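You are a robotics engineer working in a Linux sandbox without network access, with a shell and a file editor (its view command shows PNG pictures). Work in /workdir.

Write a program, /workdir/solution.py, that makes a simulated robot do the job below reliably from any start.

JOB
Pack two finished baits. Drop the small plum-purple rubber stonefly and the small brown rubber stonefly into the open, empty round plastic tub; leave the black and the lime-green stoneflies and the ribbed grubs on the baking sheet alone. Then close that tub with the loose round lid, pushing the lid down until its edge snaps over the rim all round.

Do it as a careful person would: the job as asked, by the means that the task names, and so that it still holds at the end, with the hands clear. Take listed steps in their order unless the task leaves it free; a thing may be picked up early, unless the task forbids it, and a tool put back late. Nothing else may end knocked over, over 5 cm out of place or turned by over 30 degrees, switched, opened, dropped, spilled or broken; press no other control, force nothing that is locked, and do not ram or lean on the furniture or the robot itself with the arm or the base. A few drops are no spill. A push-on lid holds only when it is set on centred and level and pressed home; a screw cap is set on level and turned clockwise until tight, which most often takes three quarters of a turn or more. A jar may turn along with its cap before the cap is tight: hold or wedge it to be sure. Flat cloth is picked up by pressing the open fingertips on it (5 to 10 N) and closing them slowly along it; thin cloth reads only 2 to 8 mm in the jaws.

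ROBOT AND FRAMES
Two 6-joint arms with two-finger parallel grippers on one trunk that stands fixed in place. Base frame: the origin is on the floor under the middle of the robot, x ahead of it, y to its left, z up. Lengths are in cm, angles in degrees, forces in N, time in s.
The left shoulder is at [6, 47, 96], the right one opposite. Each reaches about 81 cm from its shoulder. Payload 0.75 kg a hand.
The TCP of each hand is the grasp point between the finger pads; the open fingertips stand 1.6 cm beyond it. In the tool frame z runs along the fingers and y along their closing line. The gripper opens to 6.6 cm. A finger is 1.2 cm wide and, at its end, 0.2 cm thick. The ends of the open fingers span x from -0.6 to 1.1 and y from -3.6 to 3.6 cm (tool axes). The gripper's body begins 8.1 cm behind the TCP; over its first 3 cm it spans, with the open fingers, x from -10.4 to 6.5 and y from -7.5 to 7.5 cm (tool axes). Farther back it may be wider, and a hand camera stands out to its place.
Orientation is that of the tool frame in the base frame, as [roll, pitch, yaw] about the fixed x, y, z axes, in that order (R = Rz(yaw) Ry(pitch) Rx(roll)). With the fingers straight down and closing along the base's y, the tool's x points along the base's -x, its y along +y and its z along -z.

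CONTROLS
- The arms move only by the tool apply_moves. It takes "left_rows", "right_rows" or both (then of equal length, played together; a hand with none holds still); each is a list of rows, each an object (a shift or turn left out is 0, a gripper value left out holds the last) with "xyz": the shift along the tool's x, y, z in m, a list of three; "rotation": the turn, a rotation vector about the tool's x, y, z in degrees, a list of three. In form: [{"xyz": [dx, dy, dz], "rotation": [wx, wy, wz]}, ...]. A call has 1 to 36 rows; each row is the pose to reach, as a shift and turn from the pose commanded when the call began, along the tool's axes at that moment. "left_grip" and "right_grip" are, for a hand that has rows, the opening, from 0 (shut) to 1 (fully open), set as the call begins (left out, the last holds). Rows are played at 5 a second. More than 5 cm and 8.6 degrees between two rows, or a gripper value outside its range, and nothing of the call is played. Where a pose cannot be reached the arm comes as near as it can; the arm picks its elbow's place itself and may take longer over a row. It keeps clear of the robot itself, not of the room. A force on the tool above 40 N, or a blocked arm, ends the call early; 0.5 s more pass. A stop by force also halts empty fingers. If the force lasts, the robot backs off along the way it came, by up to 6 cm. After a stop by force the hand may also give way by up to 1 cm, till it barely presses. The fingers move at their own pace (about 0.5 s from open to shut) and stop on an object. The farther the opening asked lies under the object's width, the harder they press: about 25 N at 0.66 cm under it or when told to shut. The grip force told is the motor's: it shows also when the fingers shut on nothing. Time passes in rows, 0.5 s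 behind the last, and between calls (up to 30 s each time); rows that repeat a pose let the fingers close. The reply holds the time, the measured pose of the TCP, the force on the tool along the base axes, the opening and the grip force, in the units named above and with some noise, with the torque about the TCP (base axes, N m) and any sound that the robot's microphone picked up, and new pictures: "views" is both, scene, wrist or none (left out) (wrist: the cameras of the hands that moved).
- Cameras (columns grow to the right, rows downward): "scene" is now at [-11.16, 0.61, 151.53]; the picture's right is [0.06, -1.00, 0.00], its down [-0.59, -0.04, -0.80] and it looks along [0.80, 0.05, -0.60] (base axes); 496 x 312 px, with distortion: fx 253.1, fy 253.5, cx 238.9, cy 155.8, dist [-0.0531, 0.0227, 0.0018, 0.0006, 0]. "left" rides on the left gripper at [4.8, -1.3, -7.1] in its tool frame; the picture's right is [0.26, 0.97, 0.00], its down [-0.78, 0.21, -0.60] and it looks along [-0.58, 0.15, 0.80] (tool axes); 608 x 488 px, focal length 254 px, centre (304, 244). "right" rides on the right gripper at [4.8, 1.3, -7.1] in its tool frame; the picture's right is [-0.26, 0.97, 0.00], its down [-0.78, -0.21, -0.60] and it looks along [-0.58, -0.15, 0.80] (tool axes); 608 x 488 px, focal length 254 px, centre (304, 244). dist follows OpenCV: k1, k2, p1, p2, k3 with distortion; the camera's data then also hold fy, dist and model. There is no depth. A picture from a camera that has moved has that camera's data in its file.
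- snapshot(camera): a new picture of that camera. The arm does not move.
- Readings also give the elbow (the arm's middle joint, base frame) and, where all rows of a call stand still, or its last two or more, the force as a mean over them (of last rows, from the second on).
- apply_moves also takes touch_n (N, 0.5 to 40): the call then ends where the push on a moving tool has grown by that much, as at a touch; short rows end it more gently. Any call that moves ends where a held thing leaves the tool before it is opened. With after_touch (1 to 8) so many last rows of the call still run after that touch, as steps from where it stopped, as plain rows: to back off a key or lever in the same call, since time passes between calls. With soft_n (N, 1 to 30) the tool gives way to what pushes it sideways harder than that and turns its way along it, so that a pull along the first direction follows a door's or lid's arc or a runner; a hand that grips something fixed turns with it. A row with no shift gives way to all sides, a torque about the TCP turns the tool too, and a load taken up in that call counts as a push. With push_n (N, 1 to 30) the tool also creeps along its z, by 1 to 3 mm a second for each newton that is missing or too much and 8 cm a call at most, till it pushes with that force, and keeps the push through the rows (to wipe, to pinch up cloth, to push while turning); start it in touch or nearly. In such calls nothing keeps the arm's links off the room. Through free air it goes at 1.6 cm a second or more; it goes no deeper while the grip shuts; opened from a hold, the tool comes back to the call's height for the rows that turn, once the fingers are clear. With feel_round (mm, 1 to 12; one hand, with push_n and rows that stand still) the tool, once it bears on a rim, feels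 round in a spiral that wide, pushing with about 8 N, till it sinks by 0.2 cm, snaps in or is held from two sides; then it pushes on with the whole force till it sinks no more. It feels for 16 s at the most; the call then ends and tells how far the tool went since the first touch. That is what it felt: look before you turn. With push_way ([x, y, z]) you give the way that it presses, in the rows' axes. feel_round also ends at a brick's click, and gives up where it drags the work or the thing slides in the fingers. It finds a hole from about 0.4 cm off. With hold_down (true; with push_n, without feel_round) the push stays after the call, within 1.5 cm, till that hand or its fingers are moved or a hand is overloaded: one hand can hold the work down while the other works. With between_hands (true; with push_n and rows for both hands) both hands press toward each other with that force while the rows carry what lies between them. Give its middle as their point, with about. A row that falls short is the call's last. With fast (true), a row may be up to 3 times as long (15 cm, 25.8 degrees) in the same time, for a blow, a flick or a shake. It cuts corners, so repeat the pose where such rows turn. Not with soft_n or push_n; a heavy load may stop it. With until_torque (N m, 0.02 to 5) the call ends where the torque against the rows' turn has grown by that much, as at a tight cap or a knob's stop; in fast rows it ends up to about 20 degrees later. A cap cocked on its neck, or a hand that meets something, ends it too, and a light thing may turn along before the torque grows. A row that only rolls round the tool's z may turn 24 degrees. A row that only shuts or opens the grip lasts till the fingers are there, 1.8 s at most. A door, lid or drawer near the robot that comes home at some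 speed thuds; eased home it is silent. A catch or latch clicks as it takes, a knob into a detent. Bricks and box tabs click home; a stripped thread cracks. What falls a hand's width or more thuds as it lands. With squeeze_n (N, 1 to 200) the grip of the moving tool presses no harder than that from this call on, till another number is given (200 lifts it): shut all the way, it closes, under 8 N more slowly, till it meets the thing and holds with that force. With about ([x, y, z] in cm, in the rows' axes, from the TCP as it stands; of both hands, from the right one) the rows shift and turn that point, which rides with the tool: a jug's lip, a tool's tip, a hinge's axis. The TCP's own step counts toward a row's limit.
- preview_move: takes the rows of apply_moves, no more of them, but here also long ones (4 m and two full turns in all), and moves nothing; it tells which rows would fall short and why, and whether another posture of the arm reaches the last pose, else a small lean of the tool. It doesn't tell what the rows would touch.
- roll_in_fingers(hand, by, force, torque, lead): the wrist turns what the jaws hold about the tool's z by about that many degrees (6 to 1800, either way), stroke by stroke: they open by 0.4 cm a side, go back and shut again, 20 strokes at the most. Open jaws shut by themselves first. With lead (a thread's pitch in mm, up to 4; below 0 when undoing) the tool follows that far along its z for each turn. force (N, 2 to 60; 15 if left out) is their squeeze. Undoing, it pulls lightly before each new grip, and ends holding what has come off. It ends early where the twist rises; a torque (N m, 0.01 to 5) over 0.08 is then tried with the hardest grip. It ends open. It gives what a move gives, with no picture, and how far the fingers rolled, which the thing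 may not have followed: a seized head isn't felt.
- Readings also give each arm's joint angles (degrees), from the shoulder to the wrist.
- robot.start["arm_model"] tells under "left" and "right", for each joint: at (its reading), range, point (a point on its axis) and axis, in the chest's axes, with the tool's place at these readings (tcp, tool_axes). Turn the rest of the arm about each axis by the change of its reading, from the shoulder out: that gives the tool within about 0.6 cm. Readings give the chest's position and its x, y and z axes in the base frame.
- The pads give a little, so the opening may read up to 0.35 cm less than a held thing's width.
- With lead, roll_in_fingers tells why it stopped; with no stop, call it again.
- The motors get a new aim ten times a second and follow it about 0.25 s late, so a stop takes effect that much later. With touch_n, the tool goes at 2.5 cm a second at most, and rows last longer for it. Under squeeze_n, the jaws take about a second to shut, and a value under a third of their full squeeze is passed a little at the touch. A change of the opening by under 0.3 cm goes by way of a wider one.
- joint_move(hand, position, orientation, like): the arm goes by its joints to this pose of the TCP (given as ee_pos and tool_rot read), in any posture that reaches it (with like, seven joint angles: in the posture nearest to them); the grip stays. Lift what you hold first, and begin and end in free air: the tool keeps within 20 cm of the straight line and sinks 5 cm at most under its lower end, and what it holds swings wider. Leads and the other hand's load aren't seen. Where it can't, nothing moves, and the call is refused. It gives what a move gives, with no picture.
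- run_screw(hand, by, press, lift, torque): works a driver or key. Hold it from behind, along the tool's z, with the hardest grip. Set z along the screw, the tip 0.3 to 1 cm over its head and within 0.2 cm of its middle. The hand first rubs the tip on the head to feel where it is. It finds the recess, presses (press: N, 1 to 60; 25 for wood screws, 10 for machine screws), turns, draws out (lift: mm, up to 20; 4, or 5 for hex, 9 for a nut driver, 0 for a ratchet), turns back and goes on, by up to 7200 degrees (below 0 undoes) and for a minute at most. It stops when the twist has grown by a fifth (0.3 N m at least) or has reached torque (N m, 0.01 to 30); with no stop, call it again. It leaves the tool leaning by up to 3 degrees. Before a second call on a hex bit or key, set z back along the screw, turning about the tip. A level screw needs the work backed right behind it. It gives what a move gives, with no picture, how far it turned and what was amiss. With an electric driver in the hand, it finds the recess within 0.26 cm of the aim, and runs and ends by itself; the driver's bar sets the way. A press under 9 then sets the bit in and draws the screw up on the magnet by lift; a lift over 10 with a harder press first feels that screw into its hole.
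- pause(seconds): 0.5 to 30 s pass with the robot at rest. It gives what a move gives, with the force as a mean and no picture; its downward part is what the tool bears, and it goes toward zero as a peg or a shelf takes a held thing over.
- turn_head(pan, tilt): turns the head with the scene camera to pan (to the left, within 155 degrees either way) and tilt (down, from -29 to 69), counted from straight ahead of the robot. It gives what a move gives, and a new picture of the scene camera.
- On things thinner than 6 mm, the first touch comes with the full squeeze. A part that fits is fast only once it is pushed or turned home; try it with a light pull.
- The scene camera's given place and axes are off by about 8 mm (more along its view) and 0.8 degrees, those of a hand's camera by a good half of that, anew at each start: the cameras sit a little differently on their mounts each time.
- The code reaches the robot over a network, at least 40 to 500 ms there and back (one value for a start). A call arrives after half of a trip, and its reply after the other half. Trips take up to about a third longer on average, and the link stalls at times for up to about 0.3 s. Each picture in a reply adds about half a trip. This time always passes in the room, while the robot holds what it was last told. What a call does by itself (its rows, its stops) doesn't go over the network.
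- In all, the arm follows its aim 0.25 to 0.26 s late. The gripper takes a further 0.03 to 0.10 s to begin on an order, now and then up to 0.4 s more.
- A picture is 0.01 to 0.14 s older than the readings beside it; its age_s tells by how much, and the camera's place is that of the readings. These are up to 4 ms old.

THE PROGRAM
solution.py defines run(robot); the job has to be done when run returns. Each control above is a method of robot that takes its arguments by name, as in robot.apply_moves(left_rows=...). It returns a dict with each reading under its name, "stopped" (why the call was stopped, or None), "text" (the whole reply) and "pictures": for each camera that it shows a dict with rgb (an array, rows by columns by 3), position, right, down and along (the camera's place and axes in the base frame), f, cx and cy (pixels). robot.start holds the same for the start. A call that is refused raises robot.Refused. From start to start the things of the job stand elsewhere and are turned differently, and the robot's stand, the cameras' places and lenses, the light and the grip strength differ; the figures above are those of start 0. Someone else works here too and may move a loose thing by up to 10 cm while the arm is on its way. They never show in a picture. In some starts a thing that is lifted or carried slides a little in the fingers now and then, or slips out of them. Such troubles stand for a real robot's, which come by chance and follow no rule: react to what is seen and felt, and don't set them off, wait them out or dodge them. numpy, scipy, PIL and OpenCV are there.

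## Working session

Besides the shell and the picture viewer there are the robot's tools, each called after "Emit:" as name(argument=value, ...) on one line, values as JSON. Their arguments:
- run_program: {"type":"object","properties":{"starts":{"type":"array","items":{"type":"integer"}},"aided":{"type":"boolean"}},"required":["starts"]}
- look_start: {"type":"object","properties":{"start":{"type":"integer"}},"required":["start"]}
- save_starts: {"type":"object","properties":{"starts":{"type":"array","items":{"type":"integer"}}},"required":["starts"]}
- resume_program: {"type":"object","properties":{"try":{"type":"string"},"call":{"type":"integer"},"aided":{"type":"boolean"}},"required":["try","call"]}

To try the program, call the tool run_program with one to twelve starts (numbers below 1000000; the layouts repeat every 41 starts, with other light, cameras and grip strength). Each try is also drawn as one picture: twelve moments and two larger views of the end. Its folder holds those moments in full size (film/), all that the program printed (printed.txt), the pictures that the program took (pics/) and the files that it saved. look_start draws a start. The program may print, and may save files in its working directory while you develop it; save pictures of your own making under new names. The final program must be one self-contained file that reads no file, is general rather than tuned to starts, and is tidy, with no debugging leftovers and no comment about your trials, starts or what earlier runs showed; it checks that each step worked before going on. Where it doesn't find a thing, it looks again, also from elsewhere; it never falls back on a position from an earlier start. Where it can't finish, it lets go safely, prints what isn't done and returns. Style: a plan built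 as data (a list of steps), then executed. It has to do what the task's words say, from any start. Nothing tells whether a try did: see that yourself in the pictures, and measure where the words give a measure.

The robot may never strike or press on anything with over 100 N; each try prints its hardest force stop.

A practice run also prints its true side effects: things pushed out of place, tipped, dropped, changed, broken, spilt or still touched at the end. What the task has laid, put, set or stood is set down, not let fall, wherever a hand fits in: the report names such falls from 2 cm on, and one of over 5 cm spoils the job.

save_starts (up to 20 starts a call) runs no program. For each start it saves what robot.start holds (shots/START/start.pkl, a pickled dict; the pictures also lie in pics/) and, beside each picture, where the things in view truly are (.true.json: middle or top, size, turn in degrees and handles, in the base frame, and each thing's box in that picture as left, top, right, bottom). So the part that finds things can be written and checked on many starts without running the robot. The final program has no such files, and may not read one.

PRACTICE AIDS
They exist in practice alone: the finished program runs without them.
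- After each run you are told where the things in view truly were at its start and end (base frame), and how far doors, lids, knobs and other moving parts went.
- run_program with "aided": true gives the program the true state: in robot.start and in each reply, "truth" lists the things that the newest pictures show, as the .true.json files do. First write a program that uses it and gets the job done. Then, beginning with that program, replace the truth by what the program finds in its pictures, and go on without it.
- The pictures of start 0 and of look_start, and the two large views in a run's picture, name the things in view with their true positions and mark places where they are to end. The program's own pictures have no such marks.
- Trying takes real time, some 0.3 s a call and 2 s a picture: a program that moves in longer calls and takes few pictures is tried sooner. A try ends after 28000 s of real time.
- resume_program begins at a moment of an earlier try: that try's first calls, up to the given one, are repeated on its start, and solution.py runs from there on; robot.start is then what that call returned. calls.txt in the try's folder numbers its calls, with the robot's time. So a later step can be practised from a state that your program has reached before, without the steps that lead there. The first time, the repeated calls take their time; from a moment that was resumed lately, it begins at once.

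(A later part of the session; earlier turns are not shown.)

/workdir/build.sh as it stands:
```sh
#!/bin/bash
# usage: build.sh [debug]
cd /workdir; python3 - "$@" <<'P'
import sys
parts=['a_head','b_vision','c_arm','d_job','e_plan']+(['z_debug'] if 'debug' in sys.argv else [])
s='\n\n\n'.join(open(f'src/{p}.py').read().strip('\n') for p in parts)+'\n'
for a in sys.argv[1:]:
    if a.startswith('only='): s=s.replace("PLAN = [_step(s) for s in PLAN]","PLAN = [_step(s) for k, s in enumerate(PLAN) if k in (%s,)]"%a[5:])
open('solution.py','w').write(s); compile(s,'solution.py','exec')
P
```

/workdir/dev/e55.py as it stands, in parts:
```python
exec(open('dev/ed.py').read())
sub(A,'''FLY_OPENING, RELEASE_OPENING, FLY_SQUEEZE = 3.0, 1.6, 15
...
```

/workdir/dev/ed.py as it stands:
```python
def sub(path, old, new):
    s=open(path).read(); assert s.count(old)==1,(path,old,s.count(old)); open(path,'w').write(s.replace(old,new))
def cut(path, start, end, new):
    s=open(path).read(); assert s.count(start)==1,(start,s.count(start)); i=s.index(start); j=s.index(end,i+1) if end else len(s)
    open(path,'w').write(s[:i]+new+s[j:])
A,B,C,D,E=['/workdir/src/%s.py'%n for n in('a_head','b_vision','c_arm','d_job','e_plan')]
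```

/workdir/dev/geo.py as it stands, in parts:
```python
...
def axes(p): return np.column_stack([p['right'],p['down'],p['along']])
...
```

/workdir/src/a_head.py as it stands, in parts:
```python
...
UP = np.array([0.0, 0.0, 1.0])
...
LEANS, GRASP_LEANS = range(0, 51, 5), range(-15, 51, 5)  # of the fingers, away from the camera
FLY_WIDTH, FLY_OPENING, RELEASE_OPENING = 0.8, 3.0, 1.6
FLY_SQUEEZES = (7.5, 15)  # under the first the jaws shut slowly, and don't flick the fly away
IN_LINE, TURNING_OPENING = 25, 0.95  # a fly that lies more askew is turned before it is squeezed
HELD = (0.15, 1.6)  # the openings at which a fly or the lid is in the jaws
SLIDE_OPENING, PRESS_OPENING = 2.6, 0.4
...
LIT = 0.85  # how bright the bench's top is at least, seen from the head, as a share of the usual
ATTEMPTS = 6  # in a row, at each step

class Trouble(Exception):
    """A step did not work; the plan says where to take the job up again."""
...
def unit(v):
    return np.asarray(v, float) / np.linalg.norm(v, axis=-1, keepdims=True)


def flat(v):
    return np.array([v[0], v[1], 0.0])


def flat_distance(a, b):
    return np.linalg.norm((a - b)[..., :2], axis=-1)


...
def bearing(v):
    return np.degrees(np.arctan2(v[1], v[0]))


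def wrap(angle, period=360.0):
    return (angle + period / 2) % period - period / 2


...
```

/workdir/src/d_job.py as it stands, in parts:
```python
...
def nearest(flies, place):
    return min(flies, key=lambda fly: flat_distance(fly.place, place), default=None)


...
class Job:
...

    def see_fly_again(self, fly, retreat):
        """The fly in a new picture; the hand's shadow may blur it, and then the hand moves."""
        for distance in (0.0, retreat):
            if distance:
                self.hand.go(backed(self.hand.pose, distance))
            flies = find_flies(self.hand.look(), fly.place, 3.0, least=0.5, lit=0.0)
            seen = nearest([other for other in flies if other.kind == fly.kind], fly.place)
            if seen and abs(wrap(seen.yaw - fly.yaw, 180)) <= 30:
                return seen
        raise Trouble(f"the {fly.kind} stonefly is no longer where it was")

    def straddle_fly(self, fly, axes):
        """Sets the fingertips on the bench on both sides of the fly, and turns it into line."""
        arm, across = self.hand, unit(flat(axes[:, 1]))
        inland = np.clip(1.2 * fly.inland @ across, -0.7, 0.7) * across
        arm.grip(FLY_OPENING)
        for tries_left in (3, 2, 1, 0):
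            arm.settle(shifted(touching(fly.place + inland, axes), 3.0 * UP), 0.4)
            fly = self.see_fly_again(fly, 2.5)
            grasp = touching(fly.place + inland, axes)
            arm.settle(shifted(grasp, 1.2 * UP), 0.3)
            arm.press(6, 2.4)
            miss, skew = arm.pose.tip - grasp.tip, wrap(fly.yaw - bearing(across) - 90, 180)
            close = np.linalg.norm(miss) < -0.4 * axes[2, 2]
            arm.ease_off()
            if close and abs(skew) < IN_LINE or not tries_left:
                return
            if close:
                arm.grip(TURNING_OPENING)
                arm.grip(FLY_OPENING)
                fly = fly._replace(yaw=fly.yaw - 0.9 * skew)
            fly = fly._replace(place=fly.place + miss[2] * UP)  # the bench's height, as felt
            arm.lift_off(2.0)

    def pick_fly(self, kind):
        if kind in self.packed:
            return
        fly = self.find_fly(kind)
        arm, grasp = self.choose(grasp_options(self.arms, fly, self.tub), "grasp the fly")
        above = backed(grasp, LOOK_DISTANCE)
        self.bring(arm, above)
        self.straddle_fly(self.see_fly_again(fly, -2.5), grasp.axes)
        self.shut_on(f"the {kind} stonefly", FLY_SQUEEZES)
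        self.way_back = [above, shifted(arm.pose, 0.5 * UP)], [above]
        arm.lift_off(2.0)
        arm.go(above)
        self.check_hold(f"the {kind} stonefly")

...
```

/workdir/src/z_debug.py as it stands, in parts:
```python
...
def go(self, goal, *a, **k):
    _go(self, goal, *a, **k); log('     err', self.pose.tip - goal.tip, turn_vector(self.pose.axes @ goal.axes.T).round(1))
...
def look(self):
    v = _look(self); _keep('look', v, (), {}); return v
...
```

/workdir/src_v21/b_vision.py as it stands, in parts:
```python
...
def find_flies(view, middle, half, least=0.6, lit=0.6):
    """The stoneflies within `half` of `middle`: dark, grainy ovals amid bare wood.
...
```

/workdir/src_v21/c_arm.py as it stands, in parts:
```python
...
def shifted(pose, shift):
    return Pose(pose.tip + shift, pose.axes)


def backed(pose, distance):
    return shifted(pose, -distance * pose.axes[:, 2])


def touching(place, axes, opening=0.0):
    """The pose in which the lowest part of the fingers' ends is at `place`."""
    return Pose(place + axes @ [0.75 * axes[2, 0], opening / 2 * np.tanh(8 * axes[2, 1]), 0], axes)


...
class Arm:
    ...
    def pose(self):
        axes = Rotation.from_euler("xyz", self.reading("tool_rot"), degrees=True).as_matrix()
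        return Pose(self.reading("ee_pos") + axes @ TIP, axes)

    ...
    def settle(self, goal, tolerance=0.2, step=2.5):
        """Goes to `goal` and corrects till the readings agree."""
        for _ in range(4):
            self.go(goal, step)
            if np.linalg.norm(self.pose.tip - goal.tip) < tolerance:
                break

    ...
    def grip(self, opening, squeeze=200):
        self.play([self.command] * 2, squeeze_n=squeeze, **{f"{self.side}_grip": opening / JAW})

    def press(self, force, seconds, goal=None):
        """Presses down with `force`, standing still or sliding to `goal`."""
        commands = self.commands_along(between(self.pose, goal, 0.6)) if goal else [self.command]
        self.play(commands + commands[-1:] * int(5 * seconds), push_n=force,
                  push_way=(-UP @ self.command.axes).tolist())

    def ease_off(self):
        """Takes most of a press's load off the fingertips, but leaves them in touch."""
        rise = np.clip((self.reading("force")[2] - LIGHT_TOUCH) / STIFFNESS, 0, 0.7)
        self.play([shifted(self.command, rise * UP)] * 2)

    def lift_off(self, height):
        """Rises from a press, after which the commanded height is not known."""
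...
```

View /workdir/dev/a.png

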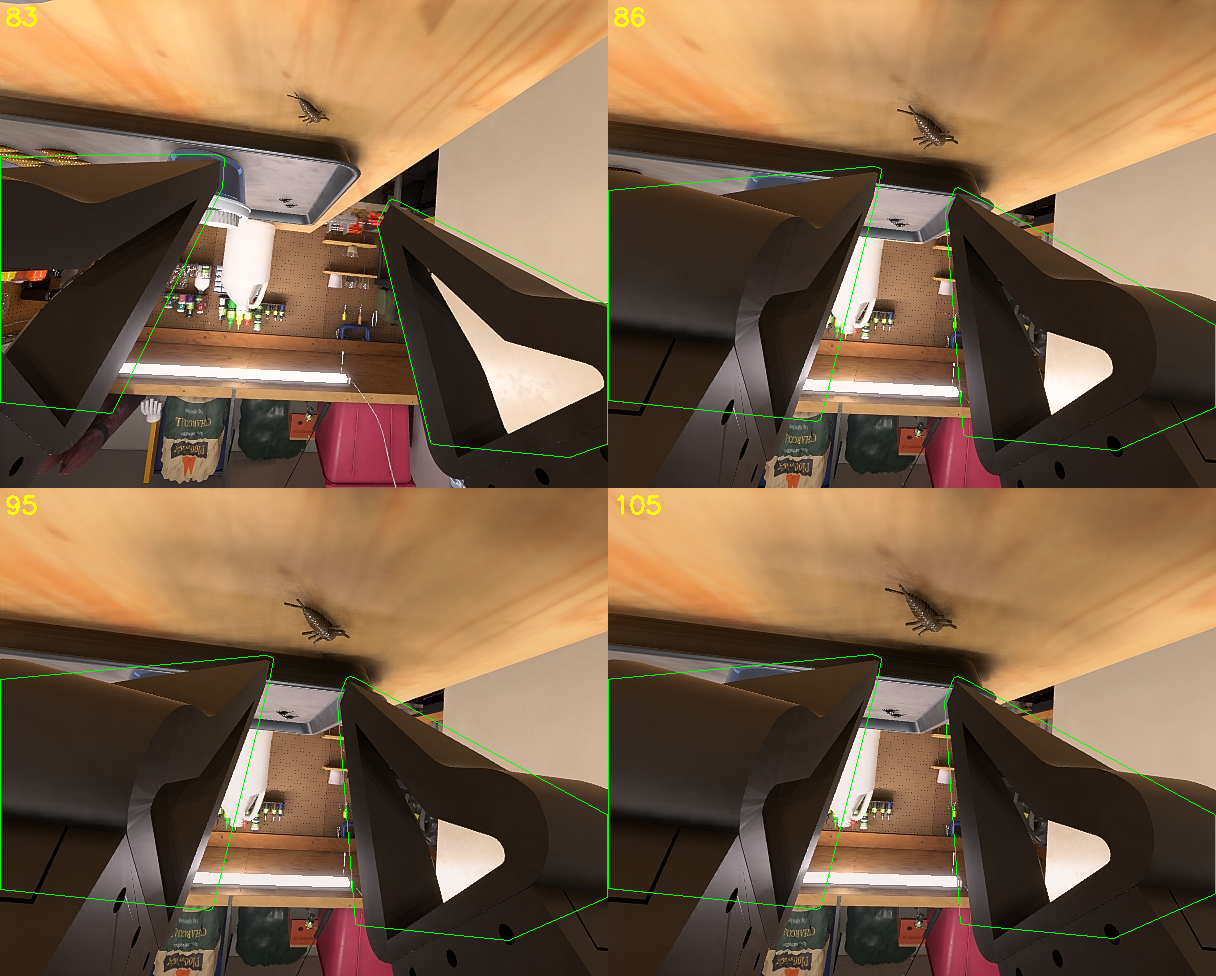

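```bash
cd /workdir; cp -r src src_v22; cat > dev/e56.py <<'P'
exec(open('dev/ed.py').read())
cut(D,"    def see_fly_again(self, fly, retreat):","    def pick_fly(self, kind):",'''    def see_fly_again(self, fly, retreat):
        """The fly in a new picture; the hand's shadow may blur it, and then the hand moves."""
        for distance in (0.0, retreat):
            if distance:
                self.hand.go(backed(self.hand.pose, distance))
            flies = find_flies(self.hand.look(), fly.place, 4.5, least=0.5, lit=0.0)
            seen = nearest([other for other in flies if other.kind == fly.kind], fly.place)
            if seen:
                return seen
        raise Trouble(f"the {fly.kind} stonefly is no longer where it was")

    def straddle_fly(self, fly, axes):
        """Sets the fingertips on the bench on both sides of the fly, and turns it into line."""
        arm, across, turned = self.hand, unit(flat(axes[:, 1])), False
        inland = np.clip(1.2 * fly.inland @ across, -0.7, 0.7) * across
        arm.grip(FLY_OPENING)
        for tries_left in (3, 2, 1, 0):
            aim = fly.place
            arm.settle(shifted(touching(aim + inland, axes), 3.0 * UP), 0.4)
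            fly = self.see_fly_again(fly, 2.5)
            skew = abs(wrap(fly.yaw - bearing(across) - 90, 180))
            if skew > CROSSWISE or flat_distance(fly.place, aim) > 3.0:
                raise Trouble(f"the {fly.kind} stonefly has been moved")
            grasp = touching(fly.place + inland, axes)
            arm.settle(shifted(grasp, 1.2 * UP), 0.3)
            arm.press(6, 2.4)
            miss = arm.pose.tip - grasp.tip
            close = np.linalg.norm(miss) < -0.4 * axes[2, 2]
            arm.ease_off()
            if close and (turned or skew < IN_LINE) or not tries_left:
                return
            if close:
                arm.grip(TURNING_OPENING)
                arm.grip(FLY_OPENING)
                turned = True
            fly = fly._replace(place=fly.place + miss[2] * UP)  # the bench's height, as felt
            arm.lift_off(2.0)

''')
sub(D,'''        self.straddle_fly(self.see_fly_again(fly, -2.5), grasp.axes)
''','''        seen = self.see_fly_again(fly, -2.5)
        self.straddle_fly(seen._replace(place=(fly.place + seen.place) / 2), grasp.axes)
''')
sub(A,'''IN_LINE, TURNING_OPENING = 25, 0.95  # a fly that lies more askew is turned before it is squeezed
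''','''IN_LINE, CROSSWISE = 25, 70  # a fly whose skew lies between these is turned before it is squeezed
''')
sub(A,"FLY_WIDTH, FLY_OPENING, RELEASE_OPENING = 0.8, 3.0, 1.6","FLY_WIDTH, FLY_OPENING, TURNING_OPENING, RELEASE_OPENING = 0.8, 3.0, 0.95, 1.6")
sub(A,"ATTEMPTS = 6 ","ATTEMPTS = 8 ")
P
python3 dev/e56.py && ./build.sh && python3 dev/lint.py; ./build.sh debug
```

```text
1537 lines
```

Emit:
run_program(starts=[1056,1047,1048,1049,1050,1051,1052,1053,1066,1067,1068,1069], aided=true)

```text
start 1056: the program ran to its end; ended at 441 s after 208 calls; force stops 0; side effects: stonefly brown on the floor; picture: runs/095_start1056/film.png
truly, at the start (base frame, cm): plum stonefly middle [50.7, 20.5, 94.3], turned 36.0 degrees; bait tub middle [48.5, 1.2, 97.0], turned 2.0 degrees; brown stonefly middle [57.4, 13.5, 94.3], turned 26.0 degrees; tool drawer middle [58.6, -47.4, 83.5], slid to 0.0 (shut 0.0, open 30.0); tub lid middle [57.0, -20.0, 94.6], turned -90.0 degrees
truly, at the end (base frame, cm): bait tub middle [46.7, 1.2, 97.0], turned 4.0 degrees; tool drawer middle [58.6, -47.4, 83.5], slid to 0.0 (shut 0.0, open 30.0)
truly, parts that move: tool drawer slides from 0 (shut) to 300 (open) mm: 0 at the start, 0 to 0 on the way, 0 at the end; hook drawer slides from 0 (shut) to 300 (open) mm: 0 at the start, 0 to 0 on the way, 0 at the end
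pick up the brown stonefly: the brown stonefly is no longer where it was
drop the brown stonefly: the left arm was stopped: stopped in row 4 (left hand): the held thing left the tool; the commanded pose is now the measured one
pick up the brown stonefly: the brown stonefly is not to be seen
pick up the brown stonefly: the brown stonefly is no longer where it was
done

start 1047: the program ran to its end; ended at 246 s after 136 calls; force stops 0; side effects: none; picture: runs/095_start1047/film.png
truly, at the start (base frame, cm): bait tub middle [32.9, 13.9, 97.0], turned -152.0 degrees; brown stonefly middle [35.6, 38.8, 94.3], turned -107.0 degrees; jug cap middle [61.9, 22.0, 101.2], turned -90.0 degrees; tub lid middle [62.9, 19.7, 99.9], turned -90.0 degrees; tool drawer middle [43.6, -27.4, 83.5], slid to 0.0 (shut 0.0, open 30.0); tub lid middle [42.0, 0.0, 94.6], turned -90.0 degrees; hook drawer middle [43.6, 15.4, 83.5], slid to 0.0 (shut 0.0, open 30.0); plastisol puck middle [62.9, 19.7, 96.7], turned -90.0 degrees; bait tub middle [62.9, 19.7, 97.4], turned -90.0 degrees; chartreuse colorant bottle middle [56.0, -77.0, 100.3], turned -90.0 degrees; spare measuring cup middle [42.0, -85.4, 99.8], turned 10.0 degrees
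truly, at the end (base frame, cm): bait tub middle [32.8, 13.7, 97.0], turned -150.0 degrees; tub lid middle [33.0, 13.9, 99.6], turned -74.0 degrees; chartreuse bottle cap middle [56.0, -77.0, 108.0], turned -90.0 degrees; tool drawer middle [43.6, -27.4, 83.5], slid to 0.0 (shut 0.0, open 30.0); chartreuse colorant bottle middle [56.0, -77.0, 100.3], turned -90.0 degrees; jug cap middle [61.9, 22.0, 101.2], turned -90.0 degrees; spare measuring cup middle [42.0, -85.4, 99.8], turned 10.0 degrees
truly, parts that move: tool drawer slides from 0 (shut) to 300 (open) mm: 0 at the start, 0 to 0 on the way, 0 at the end; hook drawer slides from 0 (shut) to 300 (open) mm: 0 at the start, 0 to 0 on the way, 0 at the end
done

start 1048: the program ran to its end; ended at 282 s after 144 calls; force stops 0; side effects: none; picture: runs/095_start1048/film.png
truly, at the start (base frame, cm): plum stonefly middle [33.6, 5.7, 94.3], turned 91.0 degrees; bait tub middle [40.6, -8.8, 97.0], turned 113.0 degrees; tub lid middle [42.0, -25.0, 94.6], turned -90.0 degrees; hook drawer middle [43.6, -9.6, 83.5], slid to 0.0 (shut 0.0, open 30.0); jug cap middle [61.9, -3.0, 101.2], turned -90.0 degrees; tub lid middle [62.9, -5.3, 99.9], turned -90.0 degrees; plastisol puck middle [62.9, -5.3, 96.7], turned -90.0 degrees; bait tub middle [62.9, -5.3, 97.4], turned -90.0 degrees; amber grub middle [65.3, -23.8, 94.9]
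truly, at the end (base frame, cm): plum stonefly middle [40.1, -7.4, 94.7], turned 51.0 degrees; bait tub middle [39.7, -8.7, 97.0], turned 113.0 degrees; brown stonefly middle [40.8, -10.8, 94.7], turned 123.0 degrees; tool drawer middle [43.6, -52.4, 83.5], slid to 0.0 (shut 0.0, open 30.0); tub lid middle [39.8, -8.4, 99.6], turned -81.0 degrees
truly, parts that move: hook drawer slides from 0 (shut) to 300 (open) mm: 0 at the start, 0 to 0 on the way, 0 at the end; tool drawer slides from 0 (shut) to 300 (open) mm: 0 at the start, 0 to 0 on the way, 0 at the end
done

start 1049: the program ran to its end; ended at 296 s after 155 calls; force stops 0; side effects: none; picture: runs/095_start1049/film.png
truly, at the start (base frame, cm): plum stonefly middle [36.9, -6.8, 94.3], turned 129.0 degrees; bait tub middle [45.2, -7.5, 97.0], turned 93.0 degrees; brown stonefly middle [44.4, 14.3, 94.3], turned -133.0 degrees; tub lid middle [42.0, -25.0, 94.6], turned -90.0 degrees; hook drawer middle [43.6, -9.6, 83.5], slid to 0.0 (shut 0.0, open 30.0); jug cap middle [61.9, -3.0, 101.2], turned -90.0 degrees; tub lid middle [62.9, -5.3, 99.9], turned -90.0 degrees; plastisol puck middle [62.9, -5.3, 96.7], turned -90.0 degrees; bait tub middle [62.9, -5.3, 97.4], turned -90.0 degrees
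truly, at the end (base frame, cm): plum stonefly middle [45.5, -5.4, 94.7], turned -132.0 degrees; bait tub middle [44.1, -7.0, 97.0], turned 94.0 degrees; brown stonefly middle [44.0, -7.1, 95.3], turned -125.0 degrees; tool drawer middle [43.6, -52.4, 83.5], slid to 0.0 (shut 0.0, open 30.0)
truly, parts that move: hook drawer slides from 0 (shut) to 300 (open) mm: 0 at the start, 0 to 0 on the way, 0 at the end; tool drawer slides from 0 (shut) to 300 (open) mm: 0 at the start, 0 to 0 on the way, 0 at the end
pick up the brown stonefly: the brown stonefly is no longer where it was
done

start 1050: the program ran to its end; ended at 295 s after 137 calls; force stops 0; side effects: none; picture: runs/095_start1050/film.png
truly, at the start (base frame, cm): plum stonefly middle [36.2, 27.8, 94.3], turned -111.0 degrees; bait tub middle [35.7, 11.5, 97.0], turned -36.0 degrees; brown stonefly middle [29.6, 30.0, 94.3], turned -79.0 degrees; tool drawer middle [43.6, -32.4, 83.5], slid to 0.0 (shut 0.0, open 30.0); jug cap middle [61.9, 17.0, 101.2], turned -90.0 degrees; tub lid middle [42.0, -5.0, 94.6], turned -90.0 degrees; hook drawer middle [43.6, 10.4, 83.5], slid to 0.0 (shut 0.0, open 30.0); tub lid middle [62.9, 14.7, 99.9], turned -90.0 degrees; plastisol puck middle [62.9, 14.7, 96.7], turned -90.0 degrees; bait tub middle [62.9, 14.7, 97.4], turned -90.0 degrees; chartreuse bottle cap middle [56.0, -82.0, 108.0], turned -90.0 degrees
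truly, at the end (base frame, cm): bait tub middle [33.9, 11.2, 97.0], turned -36.0 degrees; tool drawer middle [43.6, -32.4, 83.5], slid to 0.0 (shut 0.0, open 30.0); tub lid middle [33.9, 11.2, 99.6], turned -78.0 degrees; chartreuse bottle cap middle [56.0, -82.0, 108.0], turned -90.0 degrees
truly, parts that move: tool drawer slides from 0 (shut) to 300 (open) mm: 0 at the start, 0 to 0 on the way, 0 at the end; hook drawer slides from 0 (shut) to 300 (open) mm: 0 at the start, 0 to 0 on the way, 0 at the end
done

start 1051: the program ran to its end; ended at 263 s after 140 calls; force stops 0; side effects: none; picture: runs/095_start1051/film.png
truly, at the start (base frame, cm): plum stonefly middle [51.2, 8.3, 94.3], turned 128.0 degrees; bait tub middle [40.3, -1.7, 97.0], turned -90.0 degrees; brown stonefly middle [46.2, 15.4, 94.3], turned -10.0 degrees; tub lid middle [47.0, -20.0, 94.6], turned -90.0 degrees; hook drawer middle [48.6, -4.6, 83.5], slid to 0.0 (shut 0.0, open 30.0); jug cap middle [66.9, 2.0, 101.2], turned -90.0 degrees
truly, at the end (base frame, cm): plum stonefly middle [40.5, -2.9, 94.7], turned 128.0 degrees; bait tub middle [39.3, -1.4, 97.0], turned -87.0 degrees; brown stonefly middle [39.3, -0.3, 94.7], turned -34.0 degrees; tool drawer middle [48.6, -47.4, 83.5], slid to 0.0 (shut 0.0, open 30.0)
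truly, parts that move: hook drawer slides from 0 (shut) to 300 (open) mm: 0 at the start, 0 to 0 on the way, 0 at the end; tool drawer slides from 0 (shut) to 300 (open) mm: 0 at the start, 0 to 0 on the way, 0 at the end
done

start 1052: the program ran to its end; ended at 251 s after 139 calls; force stops 0; side effects: none; picture: runs/095_start1052/film.png
truly, at the start (base frame, cm): plum stonefly middle [40.5, 23.2, 94.3], turned 141.0 degrees; bait tub middle [36.7, 6.9, 97.0], turned 118.0 degrees; brown stonefly middle [47.2, 5.8, 94.3], turned -86.0 degrees; tool drawer middle [48.6, -37.4, 83.5], slid to 0.0 (shut 0.0, open 30.0); tub lid middle [47.0, -10.0, 94.6], turned -90.0 degrees; hook drawer middle [48.6, 5.4, 83.5], slid to 0.0 (shut 0.0, open 30.0)
truly, at the end (base frame, cm): bait tub middle [36.4, 7.2, 97.0], turned 118.0 degrees; tool drawer middle [48.6, -37.4, 83.5], slid to 0.0 (shut 0.0, open 30.0); tub lid middle [36.4, 7.2, 99.6], turned -93.0 degrees
truly, parts that move: tool drawer slides from 0 (shut) to 300 (open) mm: 0 at the start, 0 to 0 on the way, 0 at the end; hook drawer slides from 0 (shut) to 300 (open) mm: 0 at the start, 0 to 0 on the way, 0 at the end
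done

start 1053: the program ran to its end; ended at 250 s after 135 calls; force stops 0; side effects: none; picture: runs/095_start1053/film.png
truly, at the start (base frame, cm): plum stonefly middle [48.7, 15.3, 94.3], turned -64.0 degrees; bait tub middle [35.9, -5.9, 97.0], turned 61.0 degrees; brown stonefly middle [47.2, -8.0, 94.3], turned 119.0 degrees; tub lid middle [42.0, -25.0, 94.6], turned -90.0 degrees; hook drawer middle [43.6, -9.6, 83.5], slid to 0.0 (shut 0.0, open 30.0); jug cap middle [61.9, -3.0, 101.2], turned -90.0 degrees; tub lid middle [62.9, -5.3, 99.9], turned -90.0 degrees; plastisol puck middle [62.9, -5.3, 96.7], turned -90.0 degrees; bait tub middle [62.9, -5.3, 97.4], turned -90.0 degrees; amber grub middle [65.3, -23.8, 94.9]
truly, at the end (base frame, cm): bait tub middle [34.4, -5.3, 97.0], turned 62.0 degrees; tool drawer middle [43.6, -52.4, 83.5], slid to 0.0 (shut 0.0, open 30.0)
truly, parts that move: hook drawer slides from 0 (shut) to 300 (open) mm: 0 at the start, 0 to 0 on the way, 0 at the end; tool drawer slides from 0 (shut) to 300 (open) mm: 0 at the start, 0 to 0 on the way, 0 at the end
done

start 1066: the program ran to its end; ended at 273 s after 154 calls; force stops 0; side effects: none; picture: runs/095_start1066/film.png
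truly, at the start (base frame, cm): plum stonefly middle [54.7, 14.6, 94.3], turned 140.0 degrees; bait tub middle [46.1, 1.4, 97.0], turned 109.0 degrees; brown stonefly middle [36.6, 15.2, 94.3], turned 14.0 degrees
truly, at the end (base frame, cm): bait tub middle [45.8, 2.6, 97.0], turned 105.0 degrees
truly, parts that move: hook drawer slides from 0 (shut) to 300 (open) mm: 0 at the start, 0 to 0 on the way, 0 at the end; tool drawer slides from 0 (shut) to 300 (open) mm: 0 at the start, 0 to 0 on the way, 0 at the end
done

start 1067: the program ran to its end; ended at 225 s after 131 calls; force stops 0; side effects: none; picture: runs/095_start1067/film.png
truly, at the start (base frame, cm): plum stonefly middle [48.0, 14.9, 94.3], turned 144.0 degrees; bait tub middle [32.2, 14.1, 97.0], turned 81.0 degrees; brown stonefly middle [45.3, 20.6, 94.3], turned -118.0 degrees; jug cap middle [61.9, 17.0, 101.2], turned -90.0 degrees; tool drawer middle [43.6, -32.4, 83.5], slid to 0.0 (shut 0.0, open 30.0); tub lid middle [42.0, -5.0, 94.6], turned -90.0 degrees; tub lid middle [62.9, 14.7, 99.9], turned -90.0 degrees; hook drawer middle [43.6, 10.4, 83.5], slid to 0.0 (shut 0.0, open 30.0); plastisol puck middle [62.9, 14.7, 96.7], turned -90.0 degrees; bait tub middle [62.9, 14.7, 97.4], turned -90.0 degrees; chartreuse bottle cap middle [56.0, -82.0, 108.0], turned -90.0 degrees
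truly, at the end (base frame, cm): bait tub middle [31.6, 13.8, 97.0], turned 83.0 degrees; tub lid middle [31.6, 13.8, 99.6], turned -82.0 degrees; tool drawer middle [43.6, -32.4, 83.5], slid to 0.0 (shut 0.0, open 30.0); chartreuse bottle cap middle [56.0, -82.0, 108.0], turned -90.0 degrees
truly, parts that move: tool drawer slides from 0 (shut) to 300 (open) mm: 0 at the start, 0 to 0 on the way, 0 at the end; hook drawer slides from 0 (shut) to 300 (open) mm: 0 at the start, 0 to 0 on the way, 0 at the end
done

start 1068: the program ran to its end; ended at 234 s after 136 calls; force stops 0; side effects: none; picture: runs/095_start1068/film.png
truly, at the start (base frame, cm): bait tub middle [43.7, 7.9, 97.0], turned 99.0 degrees; tool drawer middle [48.6, -37.4, 83.5], slid to 0.0 (shut 0.0, open 30.0)
truly, at the end (base frame, cm): bait tub middle [41.9, 8.5, 97.0], turned 105.0 degrees; tool drawer middle [48.6, -37.4, 83.5], slid to 0.0 (shut 0.0, open 30.0); tub lid middle [41.9, 8.5, 99.6], turned -90.0 degrees
truly, parts that move: tool drawer slides from 0 (shut) to 300 (open) mm: 0 at the start, 0 to 0 on the way, 0 at the end; hook drawer slides from 0 (shut) to 300 (open) mm: 0 at the start, 0 to 0 on the way, 0 at the end
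done

start 1069: the program ran to its end; ended at 278 s after 149 calls; force stops 0; side effects: none; picture: runs/095_start1069/film.png
truly, at the start (base frame, cm): plum stonefly middle [48.1, 26.9, 94.3], turned -166.0 degrees; bait tub middle [39.8, 8.6, 97.0], turned 74.0 degrees; brown stonefly middle [28.1, 22.2, 94.3], turned 136.0 degrees; tool drawer middle [43.6, -32.4, 83.5], slid to 0.0 (shut 0.0, open 30.0); jug cap middle [61.9, 17.0, 101.2], turned -90.0 degrees; tub lid middle [62.9, 14.7, 99.9], turned -90.0 degrees; plastisol puck middle [62.9, 14.7, 96.7], turned -90.0 degrees; bait tub middle [62.9, 14.7, 97.4], turned -90.0 degrees; hook drawer middle [43.6, 10.4, 83.5], slid to 0.0 (shut 0.0, open 30.0); chartreuse bottle cap middle [56.0, -82.0, 108.0], turned -90.0 degrees; tub lid middle [42.0, -5.0, 94.6], turned -90.0 degrees
truly, at the end (base frame, cm): bait tub middle [38.3, 8.6, 97.0], turned 81.0 degrees; tool drawer middle [43.6, -32.4, 83.5], slid to 0.0 (shut 0.0, open 30.0); tub lid middle [38.3, 8.6, 99.6], turned -70.0 degrees; chartreuse bottle cap middle [56.0, -82.0, 108.0], turned -90.0 degrees
truly, parts that move: tool drawer slides from 0 (shut) to 300 (open) mm: 0 at the start, 0 to 0 on the way, 0 at the end; hook drawer slides from 0 (shut) to 300 (open) mm: 0 at the start, 0 to 0 on the way, 0 at the end
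pick up the brown stonefly: the brown stonefly is no longer where it was
done
```

```bash
cd /workdir; grep -n "TROUBLE\|==\|find_flies\|snapshot" runs/095_start1056*/log.txt | cut -c1-230 | sed -n 20,150p
```

```text
80:#38 snapshot left tub[47.5, 1.1, 97.0] t0 br[57.4, 13.5, 94.3] y26 lid[57.0, -20.0, 94.6] t0
81:    find_flies ['brown [56.2 13.5] y30 s0.79'] 0.1s
85:#41 snapshot left tub[47.5, 1.1, 97.0] t0 br[57.8, 19.8, 94.3] y15 lid[57.0, -20.0, 94.6] t0
86:    find_flies [] 0.1s
89:#43 snapshot left tub[47.5, 1.1, 97.0] t0 br[57.8, 19.8, 94.3] y15 lid[57.0, -20.0, 94.6] t0
90:    find_flies [] 0.1s
91:!! TROUBLE the brown stonefly is no longer where it was
95:== find the things
104:    find_flies ['brown [ 32.5 -21.2] y140 s0.73', 'brown [ 33.3 -34.8] y150 s0.75', 'plum [33.3 -8.9] y0 s0.49', 'brown [ 34.6 -22.2] y160 s0.69', 'brown [ 38.9 -24.4] y160 s0.78', 'brown [60.  19.9] y20 s0.81'] 0.4s
105:== look into the tub
109:#51 snapshot left pl[47.7, -1.2, 94.7] y-45 tub[47.5, 1.1, 97.0] t0 lid[57.0, -20.0, 94.6] t0
112:    find_flies_in_tub {'plum': '[ 0.6 -2.5  0.7]'} 0.0s
113:== pick up the plum stonefly
114:== drop the plum stonefly
115:== pick up the brown stonefly
118:#53 snapshot left tub[47.5, 1.1, 97.0] t0 br[57.8, 19.8, 94.3] y15 lid[57.0, -20.0, 94.6] t0
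119:    find_flies ['brown [57.4 19.4] y20 s0.85'] 0.6s
122:#55 snapshot left tub[47.5, 1.1, 97.0] t0 br[57.8, 19.8, 94.3] y15 lid[57.0, -20.0, 94.6] t0
123:    find_flies ['brown [56.4 19.3] y20 s0.84'] 0.1s
127:#58 snapshot left tub[47.5, 1.1, 97.0] t0 br[57.8, 19.8, 94.3] y15 lid[57.0, -20.0, 94.6] t0
128:    find_flies ['brown [56.9 19.8] y10 s0.81'] 0.1s
139:== drop the brown stonefly
141:!! TROUBLE the left arm was stopped: stopped in row 4 (left hand): the held thing left the tool; the commanded pose is now the measured one
142:== find the things
151:    find_flies ['brown [ 32.5 -21.2] y140 s0.73', 'brown [ 33.3 -34.8] y150 s0.75', 'plum [33.3 -8.9] y0 s0.51', 'brown [ 34.7 -22.2] y160 s0.64', 'brown [ 38.9 -24.4] y160 s0.78'] 0.5s
152:== look into the tub
156:#72 snapshot left pl[47.7, -1.2, 94.7] y-45 tub[47.5, 1.1, 97.0] t0 lid[57.0, -20.0, 94.6] t0
163:    find_flies_in_tub {'plum': '[ 0.6 -2.5  0.7]'} 0.0s
164:== pick up the plum stonefly
165:== drop the plum stonefly
166:== pick up the brown stonefly
169:#74 snapshot left pl[47.7, -1.2, 94.7] y-45 tub[47.5, 1.1, 97.0] t0 lid[57.0, -20.0, 94.6] t0
170:    find_flies [] 0.7s
175:#77 snapshot right pl[47.7, -1.2, 94.7] y-45 tub[47.5, 1.1, 97.0] t0 lid[57.0, -20.0, 94.6] t0
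177:    find_flies [] 0.7s
182:#80 snapshot left pl[47.7, -1.2, 94.7] y-45 tub[47.5, 1.1, 97.0] t0 lid[57.0, -20.0, 94.6] t0
183:    find_flies [] 0.6s
188:#83 snapshot right pl[47.7, -1.2, 94.7] y-45 tub[47.5, 1.1, 97.0] t0 lid[57.0, -20.0, 94.6] t0
190:    find_flies [] 0.6s
193:#85 snapshot right pl[47.7, -1.2, 94.7] y-45 tub[47.5, 1.1, 97.0] t0 lid[57.0, -20.0, 94.6] t0
194:    find_flies [] 0.6s
199:#88 snapshot left tub[47.5, 1.1, 97.0] t0 lid[57.0, -20.0, 94.6] t0
200:    find_flies [] 0.6s
205:#91 snapshot right tub[47.5, 1.1, 97.0] t0 lid[57.0, -20.0, 94.6] t0
206:    find_flies [] 0.5s
209:#93 snapshot right pl[47.7, -1.2, 94.7] y-45 tub[47.5, 1.1, 97.0] t0 lid[57.0, -20.0, 94.6] t0
210:    find_flies [] 0.6s
215:#96 snapshot left pl[47.7, -1.2, 94.7] y-45 tub[47.5, 1.1, 97.0] t0 lid[57.0, -20.0, 94.6] t0
216:    find_flies [] 0.7s
221:#99 snapshot right tub[47.5, 1.1, 97.0] t0 lid[57.0, -20.0, 94.6] t0
222:    find_flies [] 0.6s
227:#102 snapshot left tub[47.5, 1.1, 97.0] t0 lid[57.0, -20.0, 94.6] t0
228:    find_flies [] 0.7s
233:#105 snapshot right tub[47.5, 1.1, 97.0] t0 lid[57.0, -20.0, 94.6] t0
234:    find_flies [] 0.6s
235:!! TROUBLE the brown stonefly is not to be seen
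236:== find the things
245:    find_flies ['brown [ 32.5 -21.2] y140 s0.73', 'brown [ 33.3 -34.8] y160 s0.76', 'plum [33.3 -8.9] y0 s0.51', 'brown [ 34.4 -22. ] y160 s0.69', 'brown [ 38.9 -24.4] y160 s0.78'] 0.5s
246:== look into the tub
249:#109 snapshot left pl[47.7, -1.2, 94.7] y-45 tub[47.5, 1.1, 97.0] t0 lid[57.0, -20.0, 94.6] t0
256:    find_flies_in_tub {'plum': '[ 0.6 -2.6  0.7]'} 0.0s
257:== pick up the plum stonefly
258:== drop the plum stonefly
259:== pick up the brown stonefly
264:#112 snapshot right pl[47.7, -1.2, 94.7] y-45 tub[47.5, 1.1, 97.0] t0 lid[57.0, -20.0, 94.6] t0
265:    find_flies [] 0.5s
270:#115 snapshot left pl[47.7, -1.2, 94.7] y-45 tub[47.5, 1.1, 97.0] t0 lid[57.0, -20.0, 94.6] t0
271:    find_flies [] 0.7s
274:#117 snapshot left pl[47.7, -1.2, 94.7] y-45 tub[47.5, 1.1, 97.0] t0 lid[57.0, -20.0, 94.6] t0
275:    find_flies [] 0.6s
280:#120 snapshot right tub[47.5, 1.1, 97.0] t0 lid[57.0, -20.0, 94.6] t0
281:    find_flies [] 0.5s
284:#122 snapshot right tub[47.5, 1.1, 97.0] t0 lid[57.0, -20.0, 94.6] t0
285:    find_flies ['brown [ 40.9 -15.1] y100 s0.68'] 0.5s
288:#124 snapshot right pl[47.7, -1.2, 94.7] y-45 tub[47.5, 1.1, 97.0] t0 lid[57.0, -20.0, 94.6] t0
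289:    find_flies [] 0.1s
292:#126 snapshot right pl[47.7, -1.2, 94.7] y-45 tub[47.5, 1.1, 97.0] t0 lid[57.0, -20.0, 94.6] t0
293:    find_flies [] 0.1s
294:!! TROUBLE the brown stonefly is no longer where it was
298:== find the things
307:    find_flies ['brown [ 32.5 -21.2] y140 s0.73', 'brown [ 33.3 -34.8] y160 s0.80', 'plum [33.3 -8.9] y0 s0.50', 'brown [ 34.7 -22.2] y160 s0.68', 'brown [ 38.9 -24.4] y160 s0.77'] 0.4s
308:== look into the tub
311:#133 snapshot right pl[47.7, -1.2, 94.7] y-45 tub[47.5, 1.1, 97.0] t0 lid[57.0, -20.0, 94.6] t0
314:    find_flies_in_tub {'brown': '[ 0.6 -2.9  0.7]'} 0.0s
315:== pick up the plum stonefly
316:== drop the plum stonefly
317:== pick up the brown stonefly
318:== drop the brown stonefly
319:== slide the lid near the edge
322:#135 snapshot right tub[47.5, 1.1, 97.0] t0 lid[57.0, -20.0, 94.6] t0
335:== slide the lid over the edge
339:#146 snapshot right tub[47.5, 1.1, 97.0] t0 lid[49.1, -12.5, 94.6] t0
345:#148 snapshot right tub[47.5, 1.1, 97.0] t0 lid[49.1, -12.5, 94.6] t0
362:#159 snapshot right tub[47.5, 1.1, 97.0] t0 lid[42.9, -12.7, 94.6] t0
365:== pinch the lid
370:#163 snapshot right tub[47.5, 1.1, 97.0] t0 lid[42.9, -12.7, 94.6] t0
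375:#165 snapshot right tub[47.5, 1.1, 97.0] t0 lid[42.9, -12.7, 94.6] t0
378:#167 snapshot right tub[47.5, 1.1, 97.0] t0 lid[42.9, -12.7, 94.6] t0
382:#170 snapshot right pl[47.7, -1.2, 94.7] y-45 tub[47.5, 1.1, 97.0] t0 lid[48.7, -12.5, 104.9] t17
386:== hook the lid on the tub
389:#172 snapshot right pl[47.7, -1.2, 94.7] y-45 tub[47.5, 1.1, 97.0] t0 lid[45.1, -0.2, 109.0] t36
395:#174 snapshot right pl[47.7, -1.2, 94.7] y-45 tub[47.5, 1.1, 97.0] t0 lid[48.9, 1.0, 105.7] t22
400:#176 snapshot right pl[47.7, -1.2, 94.7] y-45 tub[47.5, 1.1, 97.0] t0 lid[48.7, 1.4, 103.5] t22
405:#178 snapshot right pl[47.7, -1.2, 94.7] y-45 tub[47.5, 1.1, 97.0] t0 lid[48.7, 1.6, 101.9] t21
410:#180 snapshot right pl[47.4, -1.3, 94.7] y-45 tub[47.2, 1.0, 97.0] t0 lid[47.5, 0.9, 101.6] t22
413:== let the lid down
427:== look at the lid
433:#191 snapshot right pl[47.0, -1.4, 94.7] y-45 tub[46.8, 0.9, 97.0] t0 lid[46.8, 0.9, 99.7] t0
440:== level the lid
441:== keep the tub in its place
442:== press the lid home
449:#197 snapshot left pl[47.0, -1.4, 94.7] y-45 tub[46.8, 0.9, 97.0] t0 lid[46.8, 0.9, 99.7] t0
```

```bash
cd /workdir; sed -n 125,142p runs/095_start1056*/log.txt | cut -c1-250; python3 dev/rec.py runs/095_start1056 2 1 109 133 122 124; cat dev/t_slip.py | head -40
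```

```text
#57 t97 l r7  tip [57.18 19.29 97.13] op 2.98 F0 [-19.1, 11.4, -4.6] q [-34.  34.  57.  18.  71. -48.]
     err [ 0.02 -0.12 -0.  ] [0.1 0.1 0. ]
#58 snapshot left tub[47.5, 1.1, 97.0] t0 br[57.8, 19.8, 94.3] y15 lid[57.0, -20.0, 94.6] t0
    find_flies ['brown [56.9 19.8] y10 s0.81'] 0.1s
#59 t98 l r4  tip [57.35 19.77 95.42] op 2.98 F0 [20.7, -16.6, 2.5] q [-34.  34.  61.  19.  67. -49.]
     err [ 0.19 -0.04  0.09] [ 0.1 -0.3 -0. ]
#60 t102 l r13 {'push_n': 6} tip [57.32 19.81 93.83] op 2.95 F0 [11.0, -8.8, 11.5] q [-34.  32.  67.  20.  62. -51.]
#61 t103 l r2  tip [57.32 19.81 93.83] op 2.96 F0 [8.9, -8.0, 10.8] q [-34.  32.  67.  20.  62. -51.]
#62 t105 l r2 {'left_grip': 0.0} tip [57.29 19.54 93.79] op 0.48 F5 [-6.2, 3.2, 0.5] q [-34.  32.  67.  20.  61. -51.]
#63 t106 l r3  tip [57.18 19.96 94.61] op 0.48 F6 [-9.1, 5.9, -6.0] q [-34.  32.  65.  19.  64. -50.]
#64 t108 l r2  tip [57.19 19.97 95.56] op 0.48 F5 [-7.4, 5.0, -7.3] q [-34.  32.  64.  19.  66. -49.]
#65 t108 l jm  tip [57.15 19.94 95.22] op 0.48 F6 [0.6, -1.1, 3.7] q [-34.  33.  64.  19.  66. -49.]
#66 t110 l r7  tip [ 52.67  18.68 104.06] op 0.47 F5 [0.5, 0.3, -8.3] q [-38.  26.  58.  19.  79. -49.]
     err [-0.12  0.08  0.09] [-0.3 -0.1 -0. ]
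== drop the brown stonefly
#67 t112 l r13  tip [ 52.1   18.09 104.67] op 0.15 F0 [-16.8, 13.6, -9.2] q [-39.  24.  60.  18.  78. -47.] heard: thud stopped in row 4 (left hand): the held thing left the tool; the commanded pose is now the measured one
!! TROUBLE the left arm was stopped: stopped in row 4 (left hand): the held thing left the tool; the commanded pose is now the measured one
== find the things
import sys,glob,re,os,numpy as np
for pre in sys.argv[1:]:
  for run in sorted(glob.glob('runs/'+pre+'*')):
    if not os.path.exists(run+'/log.txt'): continue
    sq=re.search(r'FLY_SQUEEZE = .*, (\d+)',open(run+'/solution.py').read()); sq=sq and sq[1]
    kind=None; ev=None; tip=None
    for l in open(run+'/log.txt'):
        m=re.match(r'== (pick up|drop) the (..)',l)
        if m: kind=m[2]
        elif l.startswith('== slide'): kind=None
        m=re.match(r'#(\d+).* tip \[([^\]]*)\]',l)
        if m: tip=np.array(m[2].split(),float); n=m[1]
        if kind and l.startswith('!!') and ('left the tool' in l or 'not in the fingers' in l or 'did not shut' in l): ev=(kind,tip,n,'miss' if 'did not' in l else 'slip')
        if ev and ('turn_head' in l or 'snapshot' in l):
            m=re.search(ev[0]+r'\[([^\]]*)\]',l)
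            if m:
                p=np.array(eval(m[1])); print(run[5:],ev[2],ev[3],'sq',sq,'from',ev[1].round(0),'to',p,'d %.1f'%np.hypot(*(p-ev[1])[:2])); ev=None
    if ev: print(run[5:],ev,'never seen')
```

View /workdir/dev/a.png

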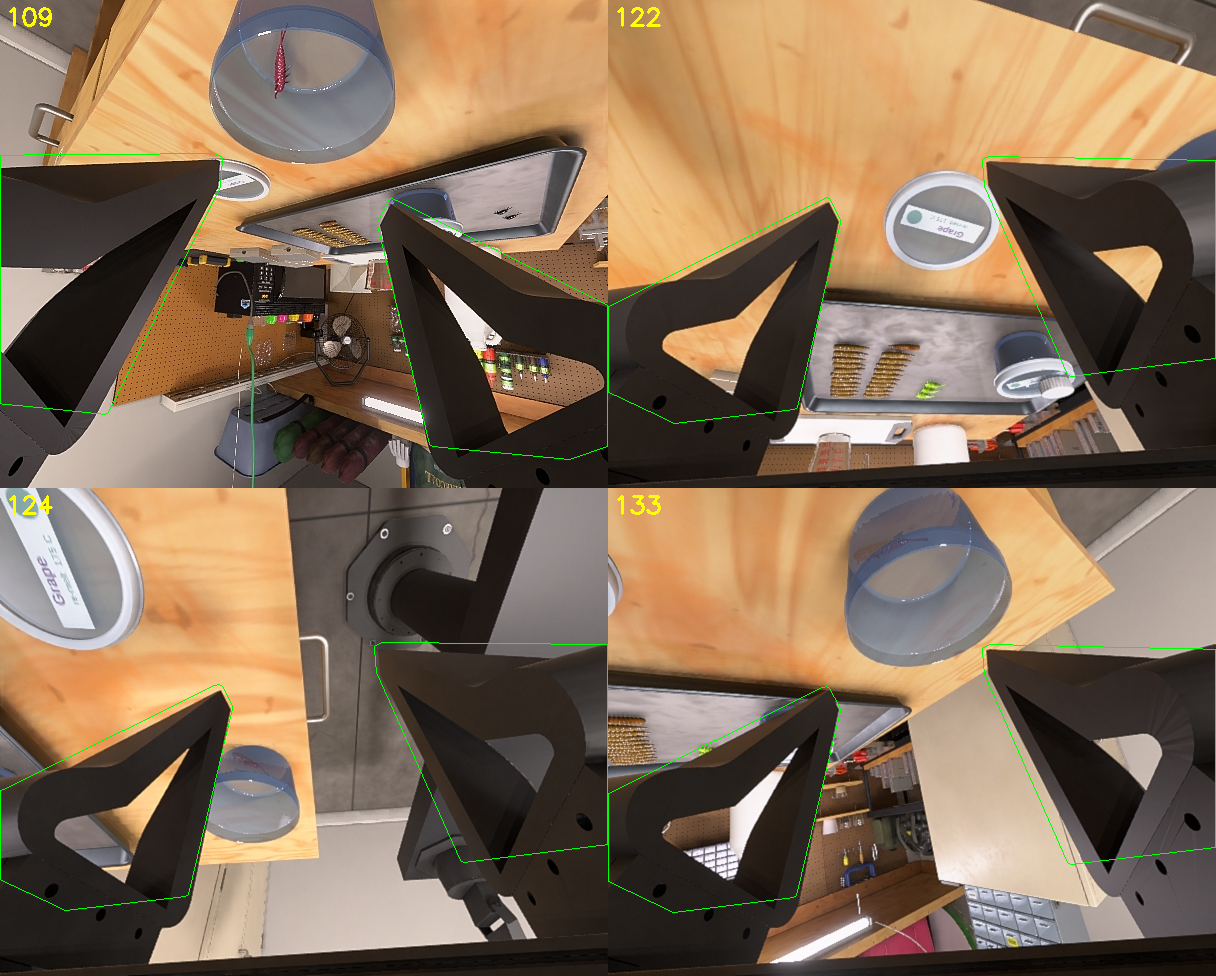

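```bash
cd /workdir; python3 dev/t_slip.py 06 07 08 09 | grep -v miss | cut -c1-160; ls runs | grep -c "^0[6-9]"; ls dev
```

```text
070_start132 23 slip sq 15 from [52. 14. 95.] to [51.9 12.7 94.3] d 1.2
075_start255 24 slip sq 15 from [ 51.  15. 101.] to [52.   9.7 94.3] d 5.1
075_start328 33 slip sq 15 from [48.  2. 96.] to [48.5  3.3 94.7] d 1.1
077_start255 42 slip sq 15 from [52. 14. 94.] to [51.8 12.2 94.3] d 1.4
078_start255 49 slip sq 15 from [33. 20. 95.] to [32.  19.  94.3] d 1.2
079_start264 51 slip sq 15 from [ 45.  11. 105.] to [55.2 -5.3 94.3] d 18.7
088_start1037 30 slip sq 15 from [41. 20. 94.] to [41.9 16.8 94.3] d 3.4
088_start1042 62 slip sq 15 from [28. 20. 94.] to [27.9 17.6 94.3] d 1.9
088_start1042 88 slip sq 15 from [ 43.   8. 101.] to [44.8  7.5 94.7] d 1.9
088_start1045 44 slip sq 15 from [42. 29. 94.] to [35.1 19.3 94.3] d 12.2
094_start1059 36 slip sq None from [ 43.  -4. 101.] to [42.9 -6.1 94.7] d 2.3
095_start1056 67 slip sq None from [ 52.  18. 105.] to [71.8 19.9  0.3] d 19.8
198
a.png
b.png
bestfit.py
cock.py
e30.py
e31.py
e32.py
e33.py
e34.py
e35.py
e36.py
e37.py
e38.py
e39.py
e40.py
e41.py
e42.py
e43.py
e44.py
e45.py
e46.py
e47.py
e48.py
e49.py
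e50.py
e51.py
e52.py
e53.py
e54.py
e55.py
e56.py
ed.py
edges.py
final_v20.py
fing.py
fing2.py
fits.py
fr.pkl
fr.py
geo.py
l2.sh
ladder.txt
lg.sh
lib0.py
lidsum.py
lint.py
m0.png
m1.png
m2.png
maps0.pkl
maps1.pkl
mk_flyset.py
mk_scenes.py
mont.py
nf.py
nf_out.pkl
ns.py
o1.txt
o2.txt
pm.py
r0.pkl
r1.pkl
rec.py
rf.py
scenes.pkl
sum.py
t1.py
t2.py
t3.py
t_221.py
t_bench.py
t_brink.py
t_edge.py
t_edge1.py
t_edge2.py
t_edge3.py
t_edge4.py
t_edge5.py
t_edge6.py
t_edge7.py
t_el.py
t_est.py
t_fit2.py
t_fit3.py
t_fly.py
t_follow.py
t_fr.py
t_go.py
t_grasp.py
t_grasp2.py
t_held.py
t_held2.py
t_hook.py
t_intub.py
t_kin.py
t_l7.py
t_lit.py
t_mc.py
t_nf.py
t_nf2.py
t_nf3.py
t_nf4.py
t_nf5.py
t_plan.py
t_reach.py
t_scene.py
t_scenefly.py
t_see.py
t_shape.py
t_slide.py
t_slip.py
t_sup.py
t_trail.py
t_turn.py
t_ways.py
t_x.py
table.py
ver.py
ver2.py
ver3.py
x1.py
x10.py
x11.py
x12.py
x13.py
x14.py
x15.py
x16.py
x17.py
x18.py
x19.py
x2.py
x20.py
x21.py
x22.py
x23.py
x24.py
x25.py
x26.py
x27.py
x28.py
x3.py
x4.py
x5.py
x6.py
x7.py
x8.py
x9.py
xh.py
```

```bash
cd /workdir; for r in runs/0[7-9]*; do [ -f $r/log.txt ] && awk '/^== /{s=$0} /find_flies_in_tub/{p=($0~/plum/)?"P":"-"; b=($0~/brown/)?"B":"-"; print s, p b}' $r/log.txt; done | sort | uniq -c; du -sh runs; nproc
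```

```text
      7  --
      3 == drop the brown stonefly -B
      1 == drop the brown stonefly P-
    116 == drop the brown stonefly PB
    123 == drop the plum stonefly P-
    161 == look into the tub --
      1 == look into the tub -B
     33 == look into the tub P-
     13 == look into the tub PB
5.2G	runs
2
```

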